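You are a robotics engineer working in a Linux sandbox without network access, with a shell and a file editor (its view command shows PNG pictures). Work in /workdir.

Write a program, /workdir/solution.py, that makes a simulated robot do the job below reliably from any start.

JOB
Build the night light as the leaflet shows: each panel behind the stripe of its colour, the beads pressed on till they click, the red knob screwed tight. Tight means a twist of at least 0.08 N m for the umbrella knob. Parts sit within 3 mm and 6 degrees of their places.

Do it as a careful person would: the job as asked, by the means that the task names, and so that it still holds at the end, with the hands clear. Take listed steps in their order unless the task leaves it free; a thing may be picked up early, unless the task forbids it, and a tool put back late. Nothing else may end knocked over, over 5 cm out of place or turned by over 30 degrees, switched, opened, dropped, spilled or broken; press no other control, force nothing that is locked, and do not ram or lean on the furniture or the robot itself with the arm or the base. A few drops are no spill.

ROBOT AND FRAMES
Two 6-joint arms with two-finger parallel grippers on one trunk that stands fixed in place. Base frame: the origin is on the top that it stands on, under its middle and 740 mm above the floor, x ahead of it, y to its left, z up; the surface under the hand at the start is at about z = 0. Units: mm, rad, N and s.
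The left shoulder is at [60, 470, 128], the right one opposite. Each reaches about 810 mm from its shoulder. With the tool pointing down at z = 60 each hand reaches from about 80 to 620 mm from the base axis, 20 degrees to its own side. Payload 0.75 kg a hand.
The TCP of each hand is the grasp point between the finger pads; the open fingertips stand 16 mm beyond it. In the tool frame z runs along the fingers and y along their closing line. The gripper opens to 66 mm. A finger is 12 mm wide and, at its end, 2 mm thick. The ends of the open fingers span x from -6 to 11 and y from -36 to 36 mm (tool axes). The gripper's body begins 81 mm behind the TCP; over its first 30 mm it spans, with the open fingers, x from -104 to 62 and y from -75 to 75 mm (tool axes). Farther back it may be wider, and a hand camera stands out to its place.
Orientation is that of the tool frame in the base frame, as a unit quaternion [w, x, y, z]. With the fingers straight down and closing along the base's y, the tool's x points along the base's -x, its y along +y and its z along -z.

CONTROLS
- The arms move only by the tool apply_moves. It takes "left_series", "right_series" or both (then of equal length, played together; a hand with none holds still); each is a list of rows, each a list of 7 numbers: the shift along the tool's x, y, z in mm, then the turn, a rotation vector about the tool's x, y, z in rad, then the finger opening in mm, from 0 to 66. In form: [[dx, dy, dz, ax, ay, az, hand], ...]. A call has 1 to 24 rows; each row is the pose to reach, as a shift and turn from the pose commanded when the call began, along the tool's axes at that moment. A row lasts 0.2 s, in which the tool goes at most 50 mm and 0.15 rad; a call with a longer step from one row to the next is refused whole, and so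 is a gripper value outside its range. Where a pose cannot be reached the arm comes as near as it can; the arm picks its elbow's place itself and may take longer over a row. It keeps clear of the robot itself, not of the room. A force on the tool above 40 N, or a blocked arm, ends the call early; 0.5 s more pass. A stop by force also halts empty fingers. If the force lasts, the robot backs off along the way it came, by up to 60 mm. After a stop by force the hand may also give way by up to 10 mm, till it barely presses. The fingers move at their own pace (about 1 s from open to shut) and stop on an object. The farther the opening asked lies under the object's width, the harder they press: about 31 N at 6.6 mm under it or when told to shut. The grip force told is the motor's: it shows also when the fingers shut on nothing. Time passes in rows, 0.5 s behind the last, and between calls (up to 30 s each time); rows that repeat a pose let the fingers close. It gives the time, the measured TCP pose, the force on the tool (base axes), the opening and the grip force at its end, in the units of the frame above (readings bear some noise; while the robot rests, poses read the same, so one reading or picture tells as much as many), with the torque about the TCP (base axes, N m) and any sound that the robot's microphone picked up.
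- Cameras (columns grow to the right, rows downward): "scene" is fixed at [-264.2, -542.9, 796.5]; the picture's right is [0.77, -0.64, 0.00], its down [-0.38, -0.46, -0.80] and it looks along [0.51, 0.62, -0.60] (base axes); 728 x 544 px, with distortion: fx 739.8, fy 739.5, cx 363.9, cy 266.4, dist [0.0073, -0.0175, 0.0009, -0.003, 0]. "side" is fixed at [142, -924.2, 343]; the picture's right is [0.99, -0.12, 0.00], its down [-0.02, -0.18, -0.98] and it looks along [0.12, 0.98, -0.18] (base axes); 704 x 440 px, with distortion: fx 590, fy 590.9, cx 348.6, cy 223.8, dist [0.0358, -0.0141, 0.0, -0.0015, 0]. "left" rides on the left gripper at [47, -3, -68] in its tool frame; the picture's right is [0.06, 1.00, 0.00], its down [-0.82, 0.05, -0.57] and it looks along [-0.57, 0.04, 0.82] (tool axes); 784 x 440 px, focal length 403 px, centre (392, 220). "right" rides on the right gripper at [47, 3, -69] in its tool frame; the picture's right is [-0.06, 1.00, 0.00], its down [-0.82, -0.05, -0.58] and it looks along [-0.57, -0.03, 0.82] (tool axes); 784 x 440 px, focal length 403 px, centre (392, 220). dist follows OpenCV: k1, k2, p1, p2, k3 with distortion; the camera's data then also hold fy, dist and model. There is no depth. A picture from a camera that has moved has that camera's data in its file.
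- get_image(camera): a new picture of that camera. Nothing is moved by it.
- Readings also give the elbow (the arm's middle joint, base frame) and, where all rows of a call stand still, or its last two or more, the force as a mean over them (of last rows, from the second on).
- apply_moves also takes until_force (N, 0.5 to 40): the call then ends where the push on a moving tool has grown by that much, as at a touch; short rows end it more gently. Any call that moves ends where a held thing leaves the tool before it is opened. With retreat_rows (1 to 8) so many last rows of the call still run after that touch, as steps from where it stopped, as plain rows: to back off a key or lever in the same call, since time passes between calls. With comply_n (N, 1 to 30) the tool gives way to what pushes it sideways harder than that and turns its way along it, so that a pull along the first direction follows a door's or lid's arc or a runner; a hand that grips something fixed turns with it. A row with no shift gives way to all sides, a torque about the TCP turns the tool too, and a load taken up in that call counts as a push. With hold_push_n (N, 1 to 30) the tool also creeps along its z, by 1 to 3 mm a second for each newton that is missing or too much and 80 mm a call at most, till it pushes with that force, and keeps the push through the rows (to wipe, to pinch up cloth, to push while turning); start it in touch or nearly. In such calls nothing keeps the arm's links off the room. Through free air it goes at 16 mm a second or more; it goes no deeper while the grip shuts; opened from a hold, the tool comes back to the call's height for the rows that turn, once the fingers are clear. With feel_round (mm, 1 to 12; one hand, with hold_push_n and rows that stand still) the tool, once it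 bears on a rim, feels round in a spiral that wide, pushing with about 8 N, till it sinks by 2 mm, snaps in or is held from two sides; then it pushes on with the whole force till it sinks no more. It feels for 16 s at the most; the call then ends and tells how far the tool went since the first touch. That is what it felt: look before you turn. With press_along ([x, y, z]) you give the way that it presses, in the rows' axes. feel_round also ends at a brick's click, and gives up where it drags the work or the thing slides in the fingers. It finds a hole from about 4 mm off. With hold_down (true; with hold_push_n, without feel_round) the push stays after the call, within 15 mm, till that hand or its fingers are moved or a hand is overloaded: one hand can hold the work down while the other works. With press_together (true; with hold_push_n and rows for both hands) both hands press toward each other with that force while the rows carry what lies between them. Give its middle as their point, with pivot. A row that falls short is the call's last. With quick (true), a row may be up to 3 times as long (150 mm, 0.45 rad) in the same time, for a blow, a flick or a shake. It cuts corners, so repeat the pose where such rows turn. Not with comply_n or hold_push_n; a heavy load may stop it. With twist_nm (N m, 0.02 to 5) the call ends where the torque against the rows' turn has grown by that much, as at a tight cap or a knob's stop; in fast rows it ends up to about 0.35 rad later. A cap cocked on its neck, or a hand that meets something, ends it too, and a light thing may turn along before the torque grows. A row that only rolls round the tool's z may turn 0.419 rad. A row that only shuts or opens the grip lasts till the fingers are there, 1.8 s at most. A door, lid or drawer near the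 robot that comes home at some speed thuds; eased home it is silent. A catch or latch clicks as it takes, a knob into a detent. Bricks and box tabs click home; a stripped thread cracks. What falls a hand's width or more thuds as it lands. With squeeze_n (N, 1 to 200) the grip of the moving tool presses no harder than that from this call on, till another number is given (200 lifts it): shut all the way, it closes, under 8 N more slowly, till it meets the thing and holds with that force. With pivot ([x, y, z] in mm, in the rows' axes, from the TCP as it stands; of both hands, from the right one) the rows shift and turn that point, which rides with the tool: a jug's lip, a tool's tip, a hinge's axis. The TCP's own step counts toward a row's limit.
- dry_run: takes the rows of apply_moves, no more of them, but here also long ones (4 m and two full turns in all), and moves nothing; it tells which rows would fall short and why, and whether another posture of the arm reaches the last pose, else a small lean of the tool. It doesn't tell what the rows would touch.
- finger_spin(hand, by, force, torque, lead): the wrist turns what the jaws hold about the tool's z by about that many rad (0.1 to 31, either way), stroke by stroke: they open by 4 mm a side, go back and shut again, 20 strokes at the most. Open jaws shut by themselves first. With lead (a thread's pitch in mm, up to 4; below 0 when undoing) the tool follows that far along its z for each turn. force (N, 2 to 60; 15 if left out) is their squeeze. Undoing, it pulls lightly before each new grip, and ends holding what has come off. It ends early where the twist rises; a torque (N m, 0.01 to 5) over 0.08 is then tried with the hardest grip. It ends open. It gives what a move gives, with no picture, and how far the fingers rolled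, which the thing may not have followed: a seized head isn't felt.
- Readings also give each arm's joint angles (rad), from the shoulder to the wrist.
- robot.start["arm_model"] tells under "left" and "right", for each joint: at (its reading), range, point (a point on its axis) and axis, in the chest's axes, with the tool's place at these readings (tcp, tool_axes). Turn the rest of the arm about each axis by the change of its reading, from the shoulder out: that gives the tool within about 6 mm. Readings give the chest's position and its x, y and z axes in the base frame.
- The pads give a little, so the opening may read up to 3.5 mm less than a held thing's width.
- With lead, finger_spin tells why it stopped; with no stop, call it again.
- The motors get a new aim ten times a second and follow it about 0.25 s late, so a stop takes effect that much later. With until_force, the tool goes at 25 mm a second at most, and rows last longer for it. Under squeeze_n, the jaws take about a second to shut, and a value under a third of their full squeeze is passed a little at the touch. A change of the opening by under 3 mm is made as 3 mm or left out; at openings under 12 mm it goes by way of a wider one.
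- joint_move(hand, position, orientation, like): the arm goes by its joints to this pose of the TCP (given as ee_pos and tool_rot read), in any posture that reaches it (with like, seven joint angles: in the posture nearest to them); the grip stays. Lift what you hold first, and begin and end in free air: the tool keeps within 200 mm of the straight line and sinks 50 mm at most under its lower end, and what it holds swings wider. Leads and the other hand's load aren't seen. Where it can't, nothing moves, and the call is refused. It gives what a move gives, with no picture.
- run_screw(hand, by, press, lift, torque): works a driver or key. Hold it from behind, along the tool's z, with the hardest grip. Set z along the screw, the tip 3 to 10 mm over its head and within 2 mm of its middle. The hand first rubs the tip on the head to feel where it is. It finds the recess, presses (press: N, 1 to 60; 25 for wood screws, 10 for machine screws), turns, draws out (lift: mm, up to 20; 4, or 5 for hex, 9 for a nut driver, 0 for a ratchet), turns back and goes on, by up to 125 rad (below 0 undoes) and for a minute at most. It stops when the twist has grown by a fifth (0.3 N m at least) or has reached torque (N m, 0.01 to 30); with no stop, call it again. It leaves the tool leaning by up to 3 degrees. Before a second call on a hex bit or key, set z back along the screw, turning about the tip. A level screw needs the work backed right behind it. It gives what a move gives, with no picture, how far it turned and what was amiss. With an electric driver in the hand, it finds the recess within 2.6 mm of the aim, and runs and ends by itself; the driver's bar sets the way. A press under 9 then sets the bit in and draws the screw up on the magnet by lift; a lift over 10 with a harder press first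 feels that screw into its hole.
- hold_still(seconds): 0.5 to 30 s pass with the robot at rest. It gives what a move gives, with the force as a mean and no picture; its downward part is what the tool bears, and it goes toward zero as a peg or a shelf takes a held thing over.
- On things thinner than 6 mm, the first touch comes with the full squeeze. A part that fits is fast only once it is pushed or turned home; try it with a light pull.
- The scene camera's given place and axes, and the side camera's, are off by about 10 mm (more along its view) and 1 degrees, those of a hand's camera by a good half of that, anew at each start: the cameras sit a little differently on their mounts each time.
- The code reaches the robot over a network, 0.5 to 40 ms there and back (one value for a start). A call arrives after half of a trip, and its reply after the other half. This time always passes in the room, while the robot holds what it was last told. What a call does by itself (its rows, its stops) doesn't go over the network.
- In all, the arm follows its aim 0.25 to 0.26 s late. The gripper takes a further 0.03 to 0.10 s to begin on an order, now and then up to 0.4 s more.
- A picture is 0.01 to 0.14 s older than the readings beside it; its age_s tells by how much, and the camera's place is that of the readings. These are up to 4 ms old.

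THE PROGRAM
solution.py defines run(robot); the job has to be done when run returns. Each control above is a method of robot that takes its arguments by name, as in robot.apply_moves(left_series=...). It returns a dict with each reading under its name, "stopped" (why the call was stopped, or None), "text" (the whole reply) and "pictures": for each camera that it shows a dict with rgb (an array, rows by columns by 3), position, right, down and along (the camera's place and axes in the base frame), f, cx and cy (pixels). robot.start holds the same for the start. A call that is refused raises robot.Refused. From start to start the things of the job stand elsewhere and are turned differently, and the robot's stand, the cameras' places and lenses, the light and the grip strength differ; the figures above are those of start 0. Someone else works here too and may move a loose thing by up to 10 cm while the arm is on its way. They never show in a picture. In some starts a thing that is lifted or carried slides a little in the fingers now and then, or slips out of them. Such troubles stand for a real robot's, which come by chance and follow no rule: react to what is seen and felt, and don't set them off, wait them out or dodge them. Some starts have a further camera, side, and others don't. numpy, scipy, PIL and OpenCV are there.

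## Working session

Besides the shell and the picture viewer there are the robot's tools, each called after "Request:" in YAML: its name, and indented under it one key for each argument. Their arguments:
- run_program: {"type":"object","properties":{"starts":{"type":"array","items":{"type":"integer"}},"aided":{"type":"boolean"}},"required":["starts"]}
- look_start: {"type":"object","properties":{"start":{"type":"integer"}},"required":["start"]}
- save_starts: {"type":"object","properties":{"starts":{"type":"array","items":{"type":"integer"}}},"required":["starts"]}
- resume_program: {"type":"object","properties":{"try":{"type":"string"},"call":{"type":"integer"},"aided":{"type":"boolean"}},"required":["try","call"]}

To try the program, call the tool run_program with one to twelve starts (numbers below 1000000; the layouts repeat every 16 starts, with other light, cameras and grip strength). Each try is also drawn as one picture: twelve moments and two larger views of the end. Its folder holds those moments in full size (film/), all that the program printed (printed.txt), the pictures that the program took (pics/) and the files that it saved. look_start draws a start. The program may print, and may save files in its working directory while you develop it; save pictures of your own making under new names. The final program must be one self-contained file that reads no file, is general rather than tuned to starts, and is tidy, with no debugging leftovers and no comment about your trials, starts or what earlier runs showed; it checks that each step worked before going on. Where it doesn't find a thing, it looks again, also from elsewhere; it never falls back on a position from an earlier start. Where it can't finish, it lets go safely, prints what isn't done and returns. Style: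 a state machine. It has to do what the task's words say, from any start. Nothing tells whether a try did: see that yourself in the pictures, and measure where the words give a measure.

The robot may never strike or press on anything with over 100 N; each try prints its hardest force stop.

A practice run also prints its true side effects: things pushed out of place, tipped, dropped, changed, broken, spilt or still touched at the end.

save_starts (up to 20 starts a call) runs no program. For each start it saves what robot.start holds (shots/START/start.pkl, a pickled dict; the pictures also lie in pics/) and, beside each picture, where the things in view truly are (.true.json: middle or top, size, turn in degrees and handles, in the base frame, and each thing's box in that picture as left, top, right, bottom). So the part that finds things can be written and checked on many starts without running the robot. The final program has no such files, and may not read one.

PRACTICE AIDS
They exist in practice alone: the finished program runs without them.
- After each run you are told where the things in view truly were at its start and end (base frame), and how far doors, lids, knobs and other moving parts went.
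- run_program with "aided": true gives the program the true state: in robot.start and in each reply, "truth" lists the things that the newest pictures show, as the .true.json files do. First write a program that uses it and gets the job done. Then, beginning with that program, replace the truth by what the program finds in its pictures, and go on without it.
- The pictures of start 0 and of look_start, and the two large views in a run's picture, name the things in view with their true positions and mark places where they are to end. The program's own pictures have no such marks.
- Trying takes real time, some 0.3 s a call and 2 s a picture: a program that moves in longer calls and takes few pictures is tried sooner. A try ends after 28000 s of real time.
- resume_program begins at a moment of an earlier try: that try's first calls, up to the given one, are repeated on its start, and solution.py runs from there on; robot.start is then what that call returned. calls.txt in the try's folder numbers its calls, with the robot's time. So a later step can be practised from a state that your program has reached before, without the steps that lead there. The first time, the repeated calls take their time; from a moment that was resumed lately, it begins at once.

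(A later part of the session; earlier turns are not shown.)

```bash
cd /workdir && cat src/40_arm.py src/45_calibration.py src/47_motion.py src/50_planning.py src/55_setup.py
```

```text
# --------------------------------------------------------------------- arm

JOINTS = [0, 1, 3, 4, 5, 6]


class Chain:
    """The six turning joints of an arm, as the robot describes them."""

    def __init__(self, model, chest):
        self.zero = np.array(model['at'])[JOINTS]
        self.limits = np.array(model['range'])[JOINTS].T
        self.points = carry(chest, np.array(model['point'])[JOINTS])
        self.axes = unit(np.array(model['axis'])[JOINTS]) @ chest[:3, :3].T
        u, _, v = np.linalg.svd(np.array(model['tool_axes']).T)
        self.tool = chest @ pose(model['tcp'], u @ v)

    def links(self, angles):
        """The tool's pose and each joint's point and axis."""
        frame, points, axes = np.eye(4), [], []
        for point, axis, angle in zip(self.points, self.axes, angles - self.zero):
            points.append(carry(frame, point))
            axes.append(frame[:3, :3] @ axis)
            turn = rot(axis * angle)
            frame = frame @ pose(point - turn @ point, turn)
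        return frame @ self.tool, np.array(points), np.array(axes)

    def forward(self, angles):
        return self.links(angles)[0]

    def solve(self, goal, angles):
        """The joint angles for goal, starting from angles; None if there are none nearby."""
        for _ in range(30):
            frame, points, axes = self.links(angles)
            turn = untwist(goal @ inv(frame))[3:]
            error = np.r_[goal[:3, 3] - frame[:3, 3], turn * 200]
            if norm(error) < 0.003:
                return angles
            slopes = np.c_[np.cross(axes, frame[:3, 3] - points), axes * 200].T
            step = np.linalg.solve(slopes.T @ slopes + np.eye(6), slopes.T @ error)
            angles = angles + step * min(1, 0.4 / np.abs(step).max())
        return None

    def torques(self, angles, force):
        """The torque at each joint (N m) that makes the tool push with a force."""
        frame, points, axes = self.links(angles)
        return np.cross(axes, frame[:3, 3] - points) @ force / 1000

    def weight(self, angles):
        """Roughly the torque of the arm's own weight at each joint (N m)."""
        frame, points, axes = self.links(angles)
        ends = [points[1], points[2], points[4], frame[:3, 3]]
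        torque = np.zeros(6)
        for k, count in enumerate((2, 4, 6)):
            levers = ((ends[k] + ends[k + 1]) / 2 - points[:count]) / 1000
            torque[:count] += (axes[:count] * np.cross(levers, -8.6 * Z)).sum(1)
        return torque


class Calibration:
    """What the motors' readings miss: joint offsets, the camera's seat, the table's slope."""

    SPREAD = np.r_[[0.03] * 6, [7.0] * 3, [0.015] * 3, 4.0, 0.012, 0.012, 30.0, 30.0, 0.2]

    def __init__(self, chain, mount):
        self.chain, self.told_mount = chain, mount
        self.fingers = np.eye(4)
        self.take(np.zeros(15))

    def take(self, values):
        self.offsets = values[:6].copy()
        self.mount = self.told_mount @ twist(values[6:12])
        self.world = pose(Z * values[12], (values[13], values[14], 0))

    def hand(self, angles):
        return self.world @ self.chain.forward(angles + self.offsets) @ self.fingers

    def camera(self, angles):
        return self.world @ self.chain.forward(angles + self.offsets) @ self.mount

    def angles(self, hand, near):
        angles = self.chain.solve(inv(self.world) @ hand @ inv(self.fingers), near + self.offsets)
        return None if angles is None else angles - self.offsets

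    def solve(self, sightings, plate):
        """Fit everything to sightings of the plate: (joint angles, its Fit in the camera).

        Returns the plate's pose and each sighting's misfit in standard deviations.
        """
        scales = []
        for _, seen in sightings:
            to_camera = adjoint(seen.pose)
            doubt = to_camera @ np.linalg.inv(seen.information) @ to_camera.T
            doubt += np.diag([0.15] * 3 + [0.0004] * 3) ** 2
            scales.append(np.linalg.cholesky(np.linalg.inv(doubt)).T)

        def plate_at(values):
            return upright((*(plate[:2, 3] + values[15:17]), PLATE_TOP), yaw_of(plate) + values[17])

        def errors(scaled):
            values = scaled * self.SPREAD
            self.take(values)
            back = inv(plate_at(values))
            rows = [scale @ untwist(seen.pose @ back @ self.camera(angles))
                    for (angles, seen), scale in zip(sightings, scales)]
            return np.r_[np.concatenate(rows), scaled]

        scaled = np.zeros(len(self.SPREAD))
        for _ in range(4):
            now = errors(scaled)
            slopes = np.array([(errors(scaled + step) - now) / 0.01 for step in np.eye(len(scaled)) * 0.01])
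            scaled -= np.linalg.lstsq(slopes.T, now, rcond=None)[0]
        misfits = errors(scaled)[:-len(scaled)].reshape(-1, 6)
        return plate_at(scaled * self.SPREAD), np.sqrt((misfits ** 2).mean(1))


class Friction:
    """How far each soft joint trails its command, learned from the moves made so far."""

    def __init__(self):
        usual = [[0, 0, 3, 0], [-2.6, -2, 1.7, 1.75], [-9.2, 0, 7.6, 0.3],
                 [0, -1.2, 3.6, 0.15], [1, -0.7, 4, 0.1], [1, 0, 3.6, 0]]
        self.values = np.array(usual) / 1000
        self.doubt = np.tile(np.diag([1.5, 0.4, 1, 0.2]) ** 2 / 1e6, (6, 1, 1))

    @staticmethod
    def terms(torque, ways):
        return np.c_[np.ones(6), torque, ways, ways * np.abs(torque)]

    def lag(self, torque, ways):
        return (self.terms(torque, ways) * self.values).sum(1)

    def learn(self, torque, ways, lag, moved):
        for joint, terms in enumerate(self.terms(torque, ways)):
            surprise = lag[joint] - terms @ self.values[joint]
            if moved[joint] and abs(surprise) < 0.02:
                pull = self.doubt[joint] @ terms
                gain = pull / (terms @ pull + 0.002 ** 2)
                self.values[joint] += gain * surprise
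                self.doubt[joint] += np.diag([0.15, 0, 0.1, 0]) ** 2 / 1e6 - np.outer(gain, pull)


class Trouble(Exception):
    """A step did not go as it should."""


class Arm:
    """One arm, moved and read in true coordinates."""

    WALL_GAP = 113.0
    GIVE = np.array([2.4, 2.4, 2.4, 12, 12, 12]) / 1000     # of each joint, rad per N m

    def __init__(self, robot, side):
        start = robot.start
        self.robot, self.side = robot, side
        chest = pose(start['chest position'], np.array(start['chest axes']).T)
        self.chain = Chain(start['arm_model'][side], chest)
        self.shoulder = self.chain.points[1]
        self.friction = Friction()
        self.reply = start
        self.mounts = [inv(self.told_pose()) @ camera_pose(start['pictures'][side])]
        self.calibration = Calibration(self.chain, self.mounts[0])
        self.opening = OPEN
        self.command = None
        self.sounds = []
        self.take(start)

    # What the arm tells.

    def reading(self, name):
        return np.array(self.reply[f'{self.side}_{name}'], float)

    def told_pose(self):
        return pose(self.reading('ee_pos'), Rotation.from_quat(np.roll(self.reading('tool_rot'), -1)).as_matrix())

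    def take(self, reply):
        self.reply = reply
        rough = self.reading('joint angles')[JOINTS]
        exact = self.chain.solve(self.told_pose(), rough)
        self.angles = rough if exact is None else exact
        self.gap = float(self.reading('finger_gap'))
        self.force = self.reading('contact_force')
        self.sounds += re.findall('snap|pop|crack|thud', str(reply.get('heard')))
        if 'commanded pose is now the measured' in reply['text']:
            self.command = self.told_pose()

    @property
    def hand(self):
        return self.calibration.hand(self.angles)

    def angles_at(self, view):
        angles = self.chain.solve(view.told @ inv(self.calibration.told_mount), self.angles)
        return self.angles if angles is None else angles

    def look(self):
        view = View(self.robot.get_image(camera=self.side)['pictures'][self.side])
        self.mounts.append(inv(self.told_pose()) @ view.told)
        self.angles = self.angles_at(view)
        return self.place_view(view, self.angles)

    def place_view(self, view, angles):
        view.hand = self.calibration.hand(angles)
        view.camera = self.calibration.camera(angles)
        view.blockers = fingers_at(view.hand, self.gap)
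        return view

    # Where the arm can go.

    def polar(self, hand):
        """A hand's pose as seen from the shoulder: radius, bearing, height, tilt and spin."""
        dx, dy = hand[:2, 3] - self.shoulder[:2]
        bearing = np.arctan2(dy, dx)
        turn = rot(-Z * bearing) @ hand[:3, :3] @ hand_pose(0)[:3, :3]
        tilt = unit(np.cross(Z, turn[:, 2])) * lean_of(turn)
        return np.r_[np.hypot(dx, dy), bearing, hand[2, 3], tilt[:2], yaw_of(rot(-tilt) @ turn)]

    def from_polar(self, values):
        radius, bearing, z, roll, pitch, spin = values
        return upright((*self.shoulder[:2], 0), bearing) @ hand_pose((radius, 0, z), spin, (roll, pitch, 0))

    def posture(self, hand):
        """The joint angles for a pose, or None if it is out of reach or the arm would hit the wall."""
        _, bearing, *_, spin = self.polar(hand)
        angles = self.calibration.angles(hand, np.array([-bearing, 0.2, 1.8, 0, 1.1, spin]))
        if angles is None:
            return None
        low, high = self.chain.limits
        swing = angles[0] * np.sign(self.shoulder[1])
        heel = (300 * np.sin(-angles[1]) + 20) * np.sin(swing) + 35 * np.cos(swing)
        free = (low + 0.04 < angles).all() and (angles < high - 0.04).all() and angles[2] > 0.5
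        return angles if free and heel < self.WALL_GAP else None

    def backed(self, hand, by):
        """The pose drawn back along the fingers, leant a little if the arm cannot get there otherwise."""
        place = self.polar(hand @ pose(-Z * by))
        options = [self.from_polar(place + [0, 0, 0, 0, lean * DEG, 0]) for lean in (0, 4, -4, 8, -8)]
        return next((option for option in options if self.posture(option) is not None), options[0])

    @staticmethod
    def stretch(first, last):
        """How long the way between two polar poses is, with turns counted at the hand's edge."""
        change = last - first
        return norm(change * [1, max(first[0], last[0]), 1, 90, 90, 60])

    def way_to(self, start, goal, stride):
        """Poses from start to goal, a row apart, slower toward the end."""
        first, last = self.polar(start), self.polar(goal)
        change = last - first
        length = norm(change[:3] * [1, max(first[0], last[0]), 1])
        turn = norm(np.r_[change[3:5], max(abs(change[5]), abs(change[5] + change[1]))])
        count = int(np.ceil(max(length / stride, turn / 0.13, 1)))
        stops = np.arange(1, count + 1) / count
        if length / count > 12 or turn / count > 0.05:
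            stops = np.r_[stops[:-1], 1 - 0.3 / count, 1]
        return [self.from_polar(first + stop * (last - first)) for stop in stops]

    # Moving.

    def jump(self, goal):
        """Go by the joints; afterwards the commanded pose is known exactly."""
        angles = self.posture(goal)
        if angles is None:
            raise Trouble('a pose is out of reach')
        ways = np.sign(angles - self.angles)
        command = self.chain.forward(angles + self.friction.lag(self.chain.weight(angles), ways))
        quaternion = np.roll(Rotation.from_matrix(command[:3, :3]).as_quat(), 1)
        reply = self.robot.joint_move(hand=self.side, position=command[:3, 3].tolist(),
                                      orientation=quaternion.tolist(), like=np.insert(angles, 2, 0).tolist())
        self.command = command
        self.take(reply)

    def play(self, commands, **options):
        """Send commanded poses as rows; returns why the call was stopped, if it was."""
        for first in range(0, len(commands), 24):
            lot = commands[first:first + 24]
            rows = [[*untwist(inv(self.command) @ command).tolist(), float(self.opening)] for command in lot]
            reply = self.robot.apply_moves(**{f'{self.side}_series': rows}, **options)
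            self.command = lot[-1]
            self.take(reply)
            if reply['stopped']:
                return reply['stopped']
        return None

    def move(self, *goals, stride=36.0, opening=None, push=0.0, **options):
        """Go through the goals with the joints' sag and friction made up for, bearing down with push N."""
        self.opening = self.opening if opening is None else opening
        commands, angles, start = [], self.angles, self.hand
        for goal in goals:
            path = self.way_to(start, goal, stride)
            for hand in path:
                ahead = self.calibration.angles(hand, angles)
                if ahead is None:
                    raise Trouble('a move leads out of reach')
                strain = self.GIVE * self.chain.torques(ahead, -Z * push)
                ways = np.clip((ahead + strain - angles) * len(path) / 0.0008, -1, 1)
                lag = self.friction.lag(self.chain.weight(ahead), ways) + strain
                commands += self.rows_to(commands[-1] if commands else self.command, self.chain.forward(ahead + lag))
                angles = ahead
            start = goal
        before = self.angles
        stopped = self.play(commands, **options)
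        if not (stopped or options or push):
            moved = (self.angles - before) * ways > 0.004
            self.friction.learn(self.chain.weight(angles), ways, angles + lag - self.angles, moved)
        return stopped

    @staticmethod
    def rows_to(start, end):
        step = untwist(inv(start) @ end)
        count = int(max(norm(step[:3]) / 49, norm(step[3:]) / 0.147)) + 1
        return [start @ twist(step * (k + 1) / count) for k in range(count)]

    def grip(self, opening, **options):
        self.opening = opening
        self.play([self.command], **options)

    def spin(self, turns, torque):
        """Turn what stands between the fingers along its thread; tells whether the twist rose to torque."""
        self.take(self.robot.finger_spin(hand=self.side, by=2 * np.pi * turns, force=15, torque=torque,
                                         lead=float(np.copysign(PITCH, turns))))
        self.command, self.opening = self.told_pose(), min(self.gap, OPEN)
        return 'torque asked' in str(self.reply['stopped'])


# ---------------------------------------------------------------- planning

class Space:
    """The free room for the hand, and what it carries, among some bodies."""

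    CELL, ORIGIN, SIZE = 2.0, np.array([-300, -500]), (600, 620)
    MARGINS = (1, 3, 6, 10, 16)
    FLOORS = (1, 1, 1, 20, 48)      # the wide margins also keep clear of loose parts that are not known

    def __init__(self, arm, bodies, opening, load=None):
        self.arm = arm
        heights = np.full(self.SIZE, -99, np.float32)
        solids = [carry(frame, solid) for shape, frame in bodies for solid in shape.solids]
        for solid in sorted(solids, key=lambda corners: corners[:, 2].max()):
            cv2.fillConvexPoly(heights, cv2.convexHull(self.cells(solid)[:, ::-1].copy()), solid[:, 2].max())
        discs = [cv2.getStructuringElement(cv2.MORPH_ELLIPSE, (margin | 1,) * 2) for margin in self.MARGINS]
        self.levels = np.array([np.maximum(cv2.dilate(heights, disc) + margin, floor)
                                for disc, margin, floor in zip(discs, self.MARGINS, self.FLOORS)])
        moving = fingers_at(np.eye(4), opening) + ([load] if load else [])
        self.points = np.vstack([PALM] + [carry(frame, shape.skin) for shape, frame in moving])

    def cells(self, points):
        cells = ((points[:, :2] - self.ORIGIN) / self.CELL).round()
        return np.clip(cells, 0, np.array(self.SIZE) - 1).astype(np.int32)

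    def clearance(self, hand):
        """The widest of the margins that the hand keeps there; 0 if it touches or cannot get there."""
        points = carry(hand, self.points)
        x, y = self.cells(points).T
        kept = (points[:, 2] > self.levels[:, x, y]).all(1).sum()
        return self.MARGINS[kept - 1] if kept and self.arm.posture(hand) is not None else 0

    def passable(self, stops, margin):
        """Whether the way through these polar poses keeps the margin, less of it near its ends."""
        for first, last in zip(stops, stops[1:]):
            count = int(self.arm.stretch(first, last) / 12) + 1
            for place in np.linspace(last, first, count, endpoint=False):
                leeway = min(self.arm.stretch(place, stops[0]), self.arm.stretch(place, stops[-1]))
                if self.clearance(self.arm.from_polar(place)) < min(margin, max(leeway / 4 - 2, 1)):
                    return False
        return True

    def route(self, start, goal):
        """The poses to go through, up and over whatever stands between; None if there is no way."""
        first, last = self.arm.polar(start), self.arm.polar(goal)

        @functools.cache
        def stop(share, aside, height):
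            place = first + share * (last - first) + [aside, 0, 0, 0, 0, 0]
            for place[2] in np.arange(max(height, place[2]), place[2] - 1, -15):
                if self.arm.posture(self.arm.from_polar(place)) is not None:
                    break
            return place

        ways = [[first, last]]
        for early, late, aside, height in itertools.product((0, 0.15, 0.4), (1, 0.85, 0.6), (0, 60, -60), range(90, 300, 25)):
            ways.append([first, stop(early, aside * (early > 0), height), stop(late, aside * (late < 1), height), last])
        ways.sort(key=lambda stops: sum(map(self.arm.stretch, stops, stops[1:])))
        for margin, stops in itertools.product((16, 10, 6), ways):
            if self.passable(stops, margin):
                return [self.arm.from_polar(place) for before, place in zip(stops, stops[1:])
                        if place is last or self.arm.stretch(before, place) > 1]
        return None


def share_in_sight(hand, points, bodies):
    """How many of the points no body would hide from the hand's camera."""
    eye, hidden = carry(hand, CAMERA_PLACE), np.zeros(len(points), bool)
    for shape, frame in bodies:
        hidden |= shape.hides(carry(inv(frame), eye), carry(inv(frame), points))
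    return 1 - hidden.mean()


def aimed(target, yaw, tilt, distance):
    """The pose of the hand from which its camera has the target well in the picture."""
    hand = hand_pose(0, yaw, rot(Z * yaw) @ np.r_[tilt, 0])
    return shifted(hand, target - carry(hand, CAMERA_PLACE + distance * rot(Y * -21 * DEG) @ Z))


# ------------------------------------------------------------------- setup

# Poses from which the table is looked over: radius, bearing, height, outward lean, spin (mm, degrees).
LOOKOUTS = [(270, -31, 250, 0, -49), (380, -20, 220, -20, -150), (380, -65, 280, -20, -150), (460, -65, 280, 0, -45),
            (460, -65, 240, -10, 30), (460, -50, 260, 0, 120), (300, -80, 280, 0, 150), (300, -70, 230, 0, -165),
            (320, -30, 220, 0, 30), (330, -55, 240, 0, -100)]
# Views of the base that move every joint: yaw, two tilts (degrees) and distance.
TOUR = [(-150, -25, 20, 230), (-150, 25, 0, 270), (-120, 25, -20, 330), (-30, -25, -20, 330), (30, -25, 20, 270),
        (60, -25, -20, 330), (30, 25, -20, 270), (-30, 25, -20, 330), (-30, 25, 20, 230)]


def lookouts(arm):
    return [arm.from_polar((radius, bearing * DEG, z, 0, lean * DEG, spin * DEG))
            for radius, bearing, z, lean, spin in LOOKOUTS]


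def park(arm):
    """Take an idle arm over to its own side."""
    side = np.sign(arm.shoulder[1])
    if arm.hand[1, 3] * side < 300:
        arm.jump(hand_pose((380, 440 * side, 240)))


def calibrate(arm):
    """Find the base, and learn from views of it where the hand truly is.

    Returns the base's pose and the pictures taken.
    """
    views, sightings = [], []

    def sight(view, guess, reach):
        found = sight_plate(view, guess, reach)
        views.append(view)
        if found.share > 0.7 and found.count > 200:
            sightings.append((view, found._replace(pose=inv(view.camera) @ found.pose)))
        return upright((*found.pose[:2, 3], PLATE_TOP), yaw_of(found.pose))

    def solve(plate):
        return arm.calibration.solve([(arm.angles_at(view), found) for view, found in sightings], plate)

    for lookout in lookouts(arm):
        arm.jump(lookout)
        view = mask_dark_fingers(arm.look())
        plate = sight(view, spot_plate(view), 9)
        if sightings:
            break
    else:
        raise Trouble('the base is nowhere to be seen')
    for yaw, roll, pitch, distance in TOUR:
        plate, _ = solve(plate)
        hand = aimed(plate[:3, 3], yaw * DEG, np.array([roll, pitch]) * DEG, distance)
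        if arm.posture(hand) is not None:
            arm.move(hand)
            sight(mask_dark_fingers(arm.look()), plate, 24)
    first = arm.mounts[0]
    mount = first @ twist(np.mean([untwist(inv(first) @ mount) for mount in arm.mounts], 0))
    arm.calibration = Calibration(arm.chain, mount)
    plate, misfits = solve(plate)
    while misfits.max() > 4 and len(sightings) > 5:
        del sightings[misfits.argmax()]
        plate, misfits = solve(plate)
    if len(sightings) < 5 or misfits.max() > 4:
        raise Trouble('the views of the base do not agree')

    for view in views:
        view.camera, view.usable[:] = arm.calibration.mount, True
    fingers = fit(views[1::2], finger_outline(arm.gap), np.eye(4), [0, 0, 0, 0, 0, 0.05], reaches=(12, 8, 4, 2, 1.5))
    fingers = fit(views[1::2], finger_outline(arm.gap), fingers.pose, [1, 1, 1, 0, 0, 0.05], reaches=(3, 2, 1.5))
    arm.calibration.fingers = fingers.pose
    return plate, [arm.place_view(view, arm.angles_at(view)) for view in views]
```

```bash
cd /workdir && cat dev/harness.py dev/S.py dev/show.py dev/build.py dev/ed.py dev/rep.py; ls runs; du -sh runs; df -h /workdir | tail -1
```

```text
# ======================= development harness =======================
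import pickle as _pk, os as _os, time as _tm, zlib as _zl, base64 as _b64, sys as _sys, traceback as _tb
np.set_printoptions(precision=2, suppress=True, linewidth=200)
_RESUME = None
_STOP = None
_LOG = []
def note(*a):
    line = ' '.join(str(x) for x in a); _LOG.append(line)
    with open('trace.txt', 'a') as f: f.write(line + '\n')
_print = print
def print(*a): note('  >>', *a); _print(*a)
class Rec:
    def __init__(s, robot):
        s._r = robot; s.start = robot.start; s.Refused = robot.Refused; s.n = 0
        s.f = open('rec.pkl', 'wb'); s._put(('start', {}, robot.start))
    def _put(s, item):
        _pk.dump(item, s.f); s.f.flush()
    def __getattr__(s, name):
        fn = getattr(s._r, name)
        def call(**kw):
            s.n += 1
            try: r = fn(**kw)
            except s.Refused as e:
                s._put((name, kw, ('refused', str(e)))); note('REFUSED', s.n, e); raise
            if name == 'get_image': s._put((name, kw, {**r, 'pictures': {c: {**p, 'rgb': None} for c, p in r['pictures'].items()}}))
            else:
                s._put((name, kw, r)); p = prose(r)
                if r['stopped'] or p or name not in ('apply_moves', 'joint_move') or len(kw) > 1 and name == 'apply_moves': note('  !!', s.n, name, r['stopped'], p)
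            return r
        return call
def prose(r): return ' | '.join(l for l in r['text'].splitlines() if not l.startswith(('left_', 'right_', 'chest', 'time_s', 'left joints', 'right joints')))
def six(t): return (np.r_[t[:3], t[3:] / DEG]).round(2)
def _name(shape):
    for k in (POST, *PANELS, LIGHT, ROOF, BEAD, KNOB):
        if k.shape is shape: return k.name
    return 'plate' if shape is PLATE else 'other'
_SHARED = [PLATE, JIG, TRUNK, ARM_FOOT] + [x for k in (POST, *PANELS, LIGHT, ROOF, BEAD, KNOB) for x in (k, k.shape, k.rack) if x is not None]
_CLASSES = {c.__name__: c for c in (Job, Arm, Bench, Part, Chain, Calibration, Friction, Body, Fit)}
def _dump(job, state, robot):
    import io
    class P(_pk.Pickler):
        def persistent_id(s, o):
            if o is robot: return ('robot',)
            if isinstance(o, View): return ('none',)
            if isinstance(o, type) and o.__name__ in _CLASSES: return ('class', o.__name__)
            if isinstance(o, dict) and 'text' in o and 'stopped' in o and 'pictures' in o: return ('reply', {k: v for k, v in o.items() if k != 'pictures'})
            for i, x in enumerate(_SHARED):
                if o is x: return ('shared', i)
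        def reducer_override(s, o):
            if type(o) in (Body, Fit): return type(o), tuple(o)
            return NotImplemented
    b = io.BytesIO(); P(b, 2).dump((job, state)); return b.getvalue()
def _load(data, robot):
    import io
    class U(_pk.Unpickler):
        def persistent_load(s, p): return {'robot': lambda: robot, 'none': lambda: None, 'class': lambda: _CLASSES[p[1]], 'reply': lambda: p[1], 'shared': lambda: _SHARED[p[1]]}[p[0]]()
    return U(io.BytesIO(data)).load()
_FITS = []
def _instrument(robot, job):
    global fit
    plain = fit; look = Arm.look; move = Arm.move
    def fit(views, shape, start, spread, others=(), *a, **k):
        f = plain(views, shape, start, spread, others, *a, **k)
        if getattr(views[-1], 'n', None) and job.bench and _sys._getframe(2).f_code.co_name != 'discover':
            v = views[-1]; about = v.hand @ PADS if _sys._getframe(1).f_code.co_name in ('check_load', '<listcomp>') else start
            note(f'    fit#{v.n} {_sys._getframe(1).f_code.co_name} {_name(shape)} v{len(views)} s{f.share:.2f} n{f.count}', six(untwist(inv(about) @ f.pose @ inv(start) @ about)))
            _FITS.append(dict(n=v.n, name=_name(shape), start=start, pose=f.pose, camera=v.camera, hand=v.hand, gap=job.arm.gap, others=[(_SHARED.index(b.shape), b.pose) for b in others if any(b.shape is x for x in _SHARED)]))
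        return f
    def look2(s):
        v = look(s); v.n = robot.n; return v
    def move2(s, *goals, **k):
        r = move(s, *goals, **k)
        if job.bench:
            e = np.r_[s.hand[:3, 3] - goals[-1][:3, 3], untwist(s.hand @ inv(goals[-1]))[3:]]
            who = _sys._getframe(2 if _sys._getframe(1).f_code.co_name == 'move' else 1).f_code.co_name
            note(f'  move#{robot.n} {who}{k.get("push") or ""} x{len(goals)} to', goals[-1][:3, 3].round(1), 'err', six(e), 'F', s.force, 'gap', s.gap, *(('off', job.off_seat()) if job.held is not None and who not in ('take', 'get_clear') else ()))
        return r
    Arm.look = look2; Arm.move = move2
def run(robot):
    robot = Rec(robot); t0 = _tm.time()
    if _RESUME:
        job, name, robot.n = *_load(_b64.b64decode(_RESUME[0]), robot), _RESUME[1]; state = getattr(job, name); job.in_hand = []; job.arm.__dict__.setdefault('sounds', [])
        for k, v in Job.__dict__.get('_defaults', {}).items(): job.__dict__.setdefault(k, v)
    else: job = Job(robot); state = job.start
    _instrument(robot, job); _os.makedirs('states', exist_ok=True)
    try:
        while state:
            note(f'== {robot.n} t={job.arm.reply["time_s"]:.0f} real={_tm.time()-t0:.0f} {state.__name__}', *((job.kind.name, job.todo[0][1]) if job.todo else ()))
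            open(f'states/{robot.n}_{state.__name__}.pkl', 'wb').write(_dump(job, state.__name__, robot))
            if _STOP and _STOP(job, state.__name__): break
            was = state.__name__
            state = job.step(state) if hasattr(job, 'step') else state()
            if was == 'start' and job.bench:
                note('plate', job.bench.plate[:3, 3], yaw_of(job.bench.plate) / DEG, [(p.kind.name, None if p.pose is None else p.pose[:2, 3].round().tolist()) for p in job.bench.parts])
    except Exception:
        note(_tb.format_exc()); print(_tb.format_exc()[-600:])
    _pk.dump(_FITS, open('fits.pkl', 'wb'))
    print('left', len(job.todo), 'calls', robot.n, 'sim', job.arm.reply['time_s'], 'real', round(_tm.time() - t0))
import sys; sys.path.insert(0,'/workdir/dev')
import build as _b
open('/tmp/_sol.py','w').write(_b.source())
exec(compile(_b.source(),'/tmp/_sol.py','exec'))
import pickle,glob,json,time
np.set_printoptions(precision=2,suppress=True,linewidth=200)
def qpose(r,side='left'):
    q=r[side+'_tool_rot']; return pose(r[side+'_ee_pos'],Rotation.from_quat([q[1],q[2],q[3],q[0]]).as_matrix())
def overlay(view,bodies,scale=2,crop=None,gamma=.8,others=()):
    im=(255*(np.clip(view.image,0,255)/255.)**gamma).astype('u1')
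    x0=y0=0
    if crop is not None:
        x0,y0,x1,y1=[int(v) for v in crop]; p=600; im=cv2.copyMakeBorder(im,p,p,p,p,cv2.BORDER_CONSTANT)[max(y0+p,0):y1+p,max(x0+p,0):x1+p]
    im=cv2.resize(im,None,fx=scale,fy=scale,interpolation=cv2.INTER_CUBIC)
    for sh,fr,*o in bodies:
        e=visible_edges(view,sh,fr,o[0] if o else others)
        if not len(e.points): continue
        tc=inv(view.camera)@fr; px=view.pixels(carry(tc,e.points)); t,hit=match_edges(view,e,tc,1.5); good=hit&(norm(t-px)<.8)
        for u,g in zip(px,good):
            c=((u-[x0,y0]+.5)*scale-.5); cv2.circle(im,(int(c[0]*16),int(c[1]*16)),16 if scale>2 else 12,(0,255,0) if g else (255,0,255),-1,cv2.LINE_AA,4)
    return im
def around(view,p,half=60):
    u=view.project(np.asarray(p,float)); return (int(u[0])-half,int(u[1])-half,int(u[0])+half,int(u[1])+half)
def sheet(ims,cols,out='/workdir/v/a.png'):
    h=max(i.shape[0] for i in ims); w=max(i.shape[1] for i in ims)
    ims=[cv2.copyMakeBorder(i,0,h-i.shape[0],0,w-i.shape[1],cv2.BORDER_CONSTANT) for i in ims]
    while len(ims)%cols: ims.append(ims[0]*0)
    cv2.imwrite(out,np.vstack([np.hstack(ims[i:i+cols]) for i in range(0,len(ims),cols)])[...,::-1])
def unshave(d,gap=66):
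    v=View(dict(rgb=d['rgb'],f=403.4,cx=392,cy=220,position=[0,0,0],right=X,down=Y,along=Z),d['camera'],d['hand'],fingers_at(d['hand'],d.get('gap',gap)))
    v.image=d['rgb'].astype('f4'); return v
PAL=dict(dark=(40,40,40),wood=(200,150,90),yellow=(255,255,0),green=(0,200,0),teal=(0,255,255),blue=(0,0,255),pink=(255,100,220),red=(255,0,0),white=(255,255,255))
def maskpic(v):
    m=colour_masks(v); im=np.full(v.image.shape,120,'u1')
    for k in PAL: im[m[k]>.5]=PAL[k]
    return im
def rundir(d): return sorted(glob.glob(f'/workdir/runs/{d}*'))[0]
def load_rec(d):
    d=rundir(d); f=open(f'{d}/rec.pkl','rb'); R=[]
    while True:
        try: R.append(pickle.load(f))
        except EOFError: break
    G=[r for n,k,r in R if n=='get_image' and not isinstance(r,tuple)]
    F=sorted([x for x in glob.glob(d+'/pics/*.png') if '/000_' not in x],key=lambda x:int(x.split('/')[-1].split('_')[0]))
    if G and any(p['rgb'] is None for p in G[0]['pictures'].values()):
        for r,x in zip(G,F[-len(G):]):
            for p in r['pictures'].values(): p['file']=x
    return R
def pic_of(r):
    p=list(r['pictures'].values())[0]
    return p if p['rgb'] is not None else {**p,'rgb':cv2.imread(p['file'])[...,::-1].copy()}
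KINDS={k.name:k for k in (POST,*PANELS,LIGHT,ROOF,BEAD,KNOB)}
SHARED=[PLATE, JIG, TRUNK, ARM_FOOT] + [x for k in (POST, *PANELS, LIGHT, ROOF, BEAD, KNOB) for x in (k, k.shape, k.rack) if x is not None]
class Run:
    def __init__(s,d):
        s.R=load_rec(d); s.F=pickle.load(open(rundir(d)+'/fits.pkl','rb')); s.n0=int(open(rundir(d)+'/trace.txt').readline().split()[1])
    def fits(s,n): return [f for f in s.F if f['n']==n]
    def view(s,n):
        F=s.fits(n); p=pic_of(s.R[n-s.n0][2])
        if not F: return View(p)
        f=F[0]; return View(p,f['camera'],f['hand'],fingers_at(f['hand'],f['gap']))
def shape_of(f): return PLATE if f['name']=='plate' else KINDS[f['name']].shape
def others_of(f): return [Body(SHARED[i],p) for i,p in f['others']]
def prose(r): return ' | '.join(l for l in r['text'].splitlines() if not l.startswith(('left_', 'right_', 'chest', 'time_s','left joints','right joints')))
class ReplayEnd(BaseException): pass
class Replay:
    class Refused(Exception): pass
    def __init__(s,d,stop=None): s.R=load_rec(d); s.start=s.R[0][2]; s.n=0; s.stop=stop
    def __getattr__(s,name):
        def call(**kw):
            s.n+=1
            if s.n>=len(s.R) or (s.stop and s.n>s.stop): raise ReplayEnd('end')
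            n,k,r=s.R[s.n]
            if n!=name: raise ReplayEnd(f'diverged at {s.n}: {n} vs {name}')
            if isinstance(r,tuple): raise s.Refused(r[1])
            if n=='get_image': r={**r,'pictures':{c:pic_of(r) for c in r['pictures']}}
            return r
        return call
from scipy.spatial import cKDTree
def parfit(make,p,groups,free=None,iters=4):
    """groups: list of [views,pose,spread,others]; fits shape params and poses"""
    p=dict(p); free=free or list(p)
    for it in range(iters):
        sh=make(**p); alts=[make(**{**p,k:p[k]+.05}) for k in free]; n=len(free); H=np.eye(n)*1.; g=np.zeros(n); tot=[]
        for G in groups:
            f=fit(G[0],sh,G[1],G[2],G[3],reaches=(4,2.5,2) if it<2 else (2,1.5)); G[1]=f.pose; A=[];r=[]
            for v in G[0]:
                e=visible_edges(v,sh,f.pose,G[3])
                if not len(e.points): continue
                tc=inv(v.camera)@f.pose; tg,hit=match_edges(v,e,tc,4 if it<2 else 2); P,N,tg=e.points[hit],e.normals[hit],tg[hit]
                if not len(P): continue
                err,Jp=misfit(v,tc,P,N,tg); D=sh.edges[cKDTree(sh.edges[:,:3]).query(P)[1],3:6]; cols=[]
                for a in alts:
                    key=lambda P,D:np.c_[P,3*np.abs(D)]
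                    d=a.edges[cKDTree(key(a.edges[:,:3],a.edges[:,3:6])).query(key(P,D))[1],:3]-P; d-=D*(d*D).sum(1)[:,None]; d[norm(d)>.2]=0
                    cols.append((Jp[:,:3]*d).sum(1)/.05)
                A.append(np.c_[np.array(cols).T,Jp]); r.append(err)
            A=np.vstack(A); r=np.concatenate(r); w=1/(1+(r/(1.5 if it<2 else .7))**2)**2; M=A.T@(A*w[:,None]); b=A.T@(w*r); Pi=np.linalg.inv(M[n:,n:]+np.diag(1/np.maximum(G[2],1e-6)**2))
            H+=M[:n,:n]-M[:n,n:]@Pi@M[n:,:n]; g+=b[:n]-M[:n,n:]@Pi@b[n:]; tot.append(round(f.share,2))
        x=np.linalg.solve(H,g)
        for k,d in zip(free,x): p[k]+=d
    sd=np.sqrt(np.diag(np.linalg.inv(H))); print({k:f'{p[k]:.2f}+-{s:.2f}' for k,s in zip(free,sd)},tot); return p
def truth(st):
    T={}
    for f in glob.glob(f'/workdir/shots/{st%16}/pics/*.true.json'):
        for t in json.load(open(f))['things']: T[(t['name'],tuple(t['centre']))]=t
    return list(T.values())
def load_state(run,name,robot=None):
    """the job as it was at a state of a run"""
    G=globals(); 
    if '_load' not in G:
        src=open('/workdir/dev/harness.py').read(); exec(src[src.index('_SHARED ='):src.index('_FITS = []')].replace('_pk.','pickle.'),G)
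    f=sorted(glob.glob(rundir(run)+f'/states/{name}*.pkl'),key=__import__('os').path.getmtime)[0]
    return _load(open(f,'rb').read(),robot)[0]
# show.py RUN n n ... [c=x0,y0,x1,y1] [s=scale] [raw] [cols=N]
from S import *
r=Run(sys.argv[1]); A=sys.argv[2:]; o=dict(a.split('=') for a in A if '=' in a); crop=[int(x) for x in o['c'].split(',')] if 'c' in o else None; ims=[]
for n in [int(a) for a in A if a.isdigit()]:
    v=r.view(n); last={}
    for f in r.fits(n): last[(f['name'],tuple((f['pose'][:2,3]/25).round()))]=f
    B=[(shape_of(f),f['pose'],others_of(f)) for f in last.values() if f['name']!='other']
    for bodies in ([[]] if 'raw' in A else [[],B] if 'both' in A else [B]):
        im=overlay(v,bodies,float(o.get('s',1)),crop,float(o.get('g',.7))); cv2.putText(im,str(n),(4,18),0,.6,(255,255,0),2); ims.append(im)
sheet(ims,int(o.get('cols',min(len(ims),max(1,1600//ims[0].shape[1])))))
"""build.py            final build
build.py dev [stop=N] [resume=RUN:CALL] [files]"""
import glob,sys,os,base64
def source(): return ''.join(open(f).read() for f in sorted(glob.glob('/workdir/src/*.py')))
if __name__=='__main__':
    s=source()
    for a in sys.argv[1:]:
        if a=='dev': s+=open('/workdir/dev/harness.py').read()
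        elif a.startswith('stop='): s+=f'\n_STOP=lambda job,name: len(LEAFLET)-len(job.todo)>={a[5:]}\n'
        elif a.startswith('resume='):
            run,call=a[7:].split(':'); f=sorted(glob.glob(f'/workdir/runs/{run}*/states/{call}*.pkl' if '_' in call else f'/workdir/runs/{run}*/states/{call}_*.pkl'),key=os.path.getmtime)[0]; print(f)
            s+=f'\n_RESUME=({base64.b64encode(open(f,"rb").read())!r},{call.split("_")[0]})\n'
        else: s+='\n\n'+open(a).read()
    open('/workdir/solution.py','w').write(s)
    compile(s,'solution.py','exec'); print(len(s.splitlines()),'lines')
import glob
def sub(f,a,b):
    f=glob.glob(f'/workdir/src/{f}*')[0]; s=open(f).read(); assert s.count(a)==1,(f,a,s.count(a)); open(f,'w').write(s.replace(a,b))
def between(f,a,b,new):
    f=glob.glob(f'/workdir/src/{f}*')[0]; s=open(f).read(); i=s.index(a); j=s.index(b,i+1) if b else len(s); open(f,'w').write(s[:i]+new+s[j:])
# replay a run offline with its own solution.py; returns its globals
from S import *
import os,tempfile
def replay(run,patch=None,stop=None,src=None):
    G={'__name__':'sol'}; import types; m=types.ModuleType('sol'); sys.modules['sol']=m; G=m.__dict__
    exec(compile(src or open(rundir(run)+'/solution.py').read(),'/tmp/_r.py','exec'),G)
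    if patch: patch(G)
    r=Replay(run,stop); os.chdir(tempfile.mkdtemp())
    try: G['run'](r)
    except ReplayEnd as e: print('replay',e)
    return G
002_start0
003_start0
003_start16
003_start3
004_start1
005_start1
006_start1
006_start4
007_start0
007_start3
008_start0
008_start2
008_start7
008_start9
009_start0
010_start3
011_start0
012_start0
013_start0
014_start0
015_start0
016_start0
017_start0
018_start0
019_start0
020_start5
020_start6
1.6G	runs
/dev/vda        252G  3.2G   78G   4% /
```

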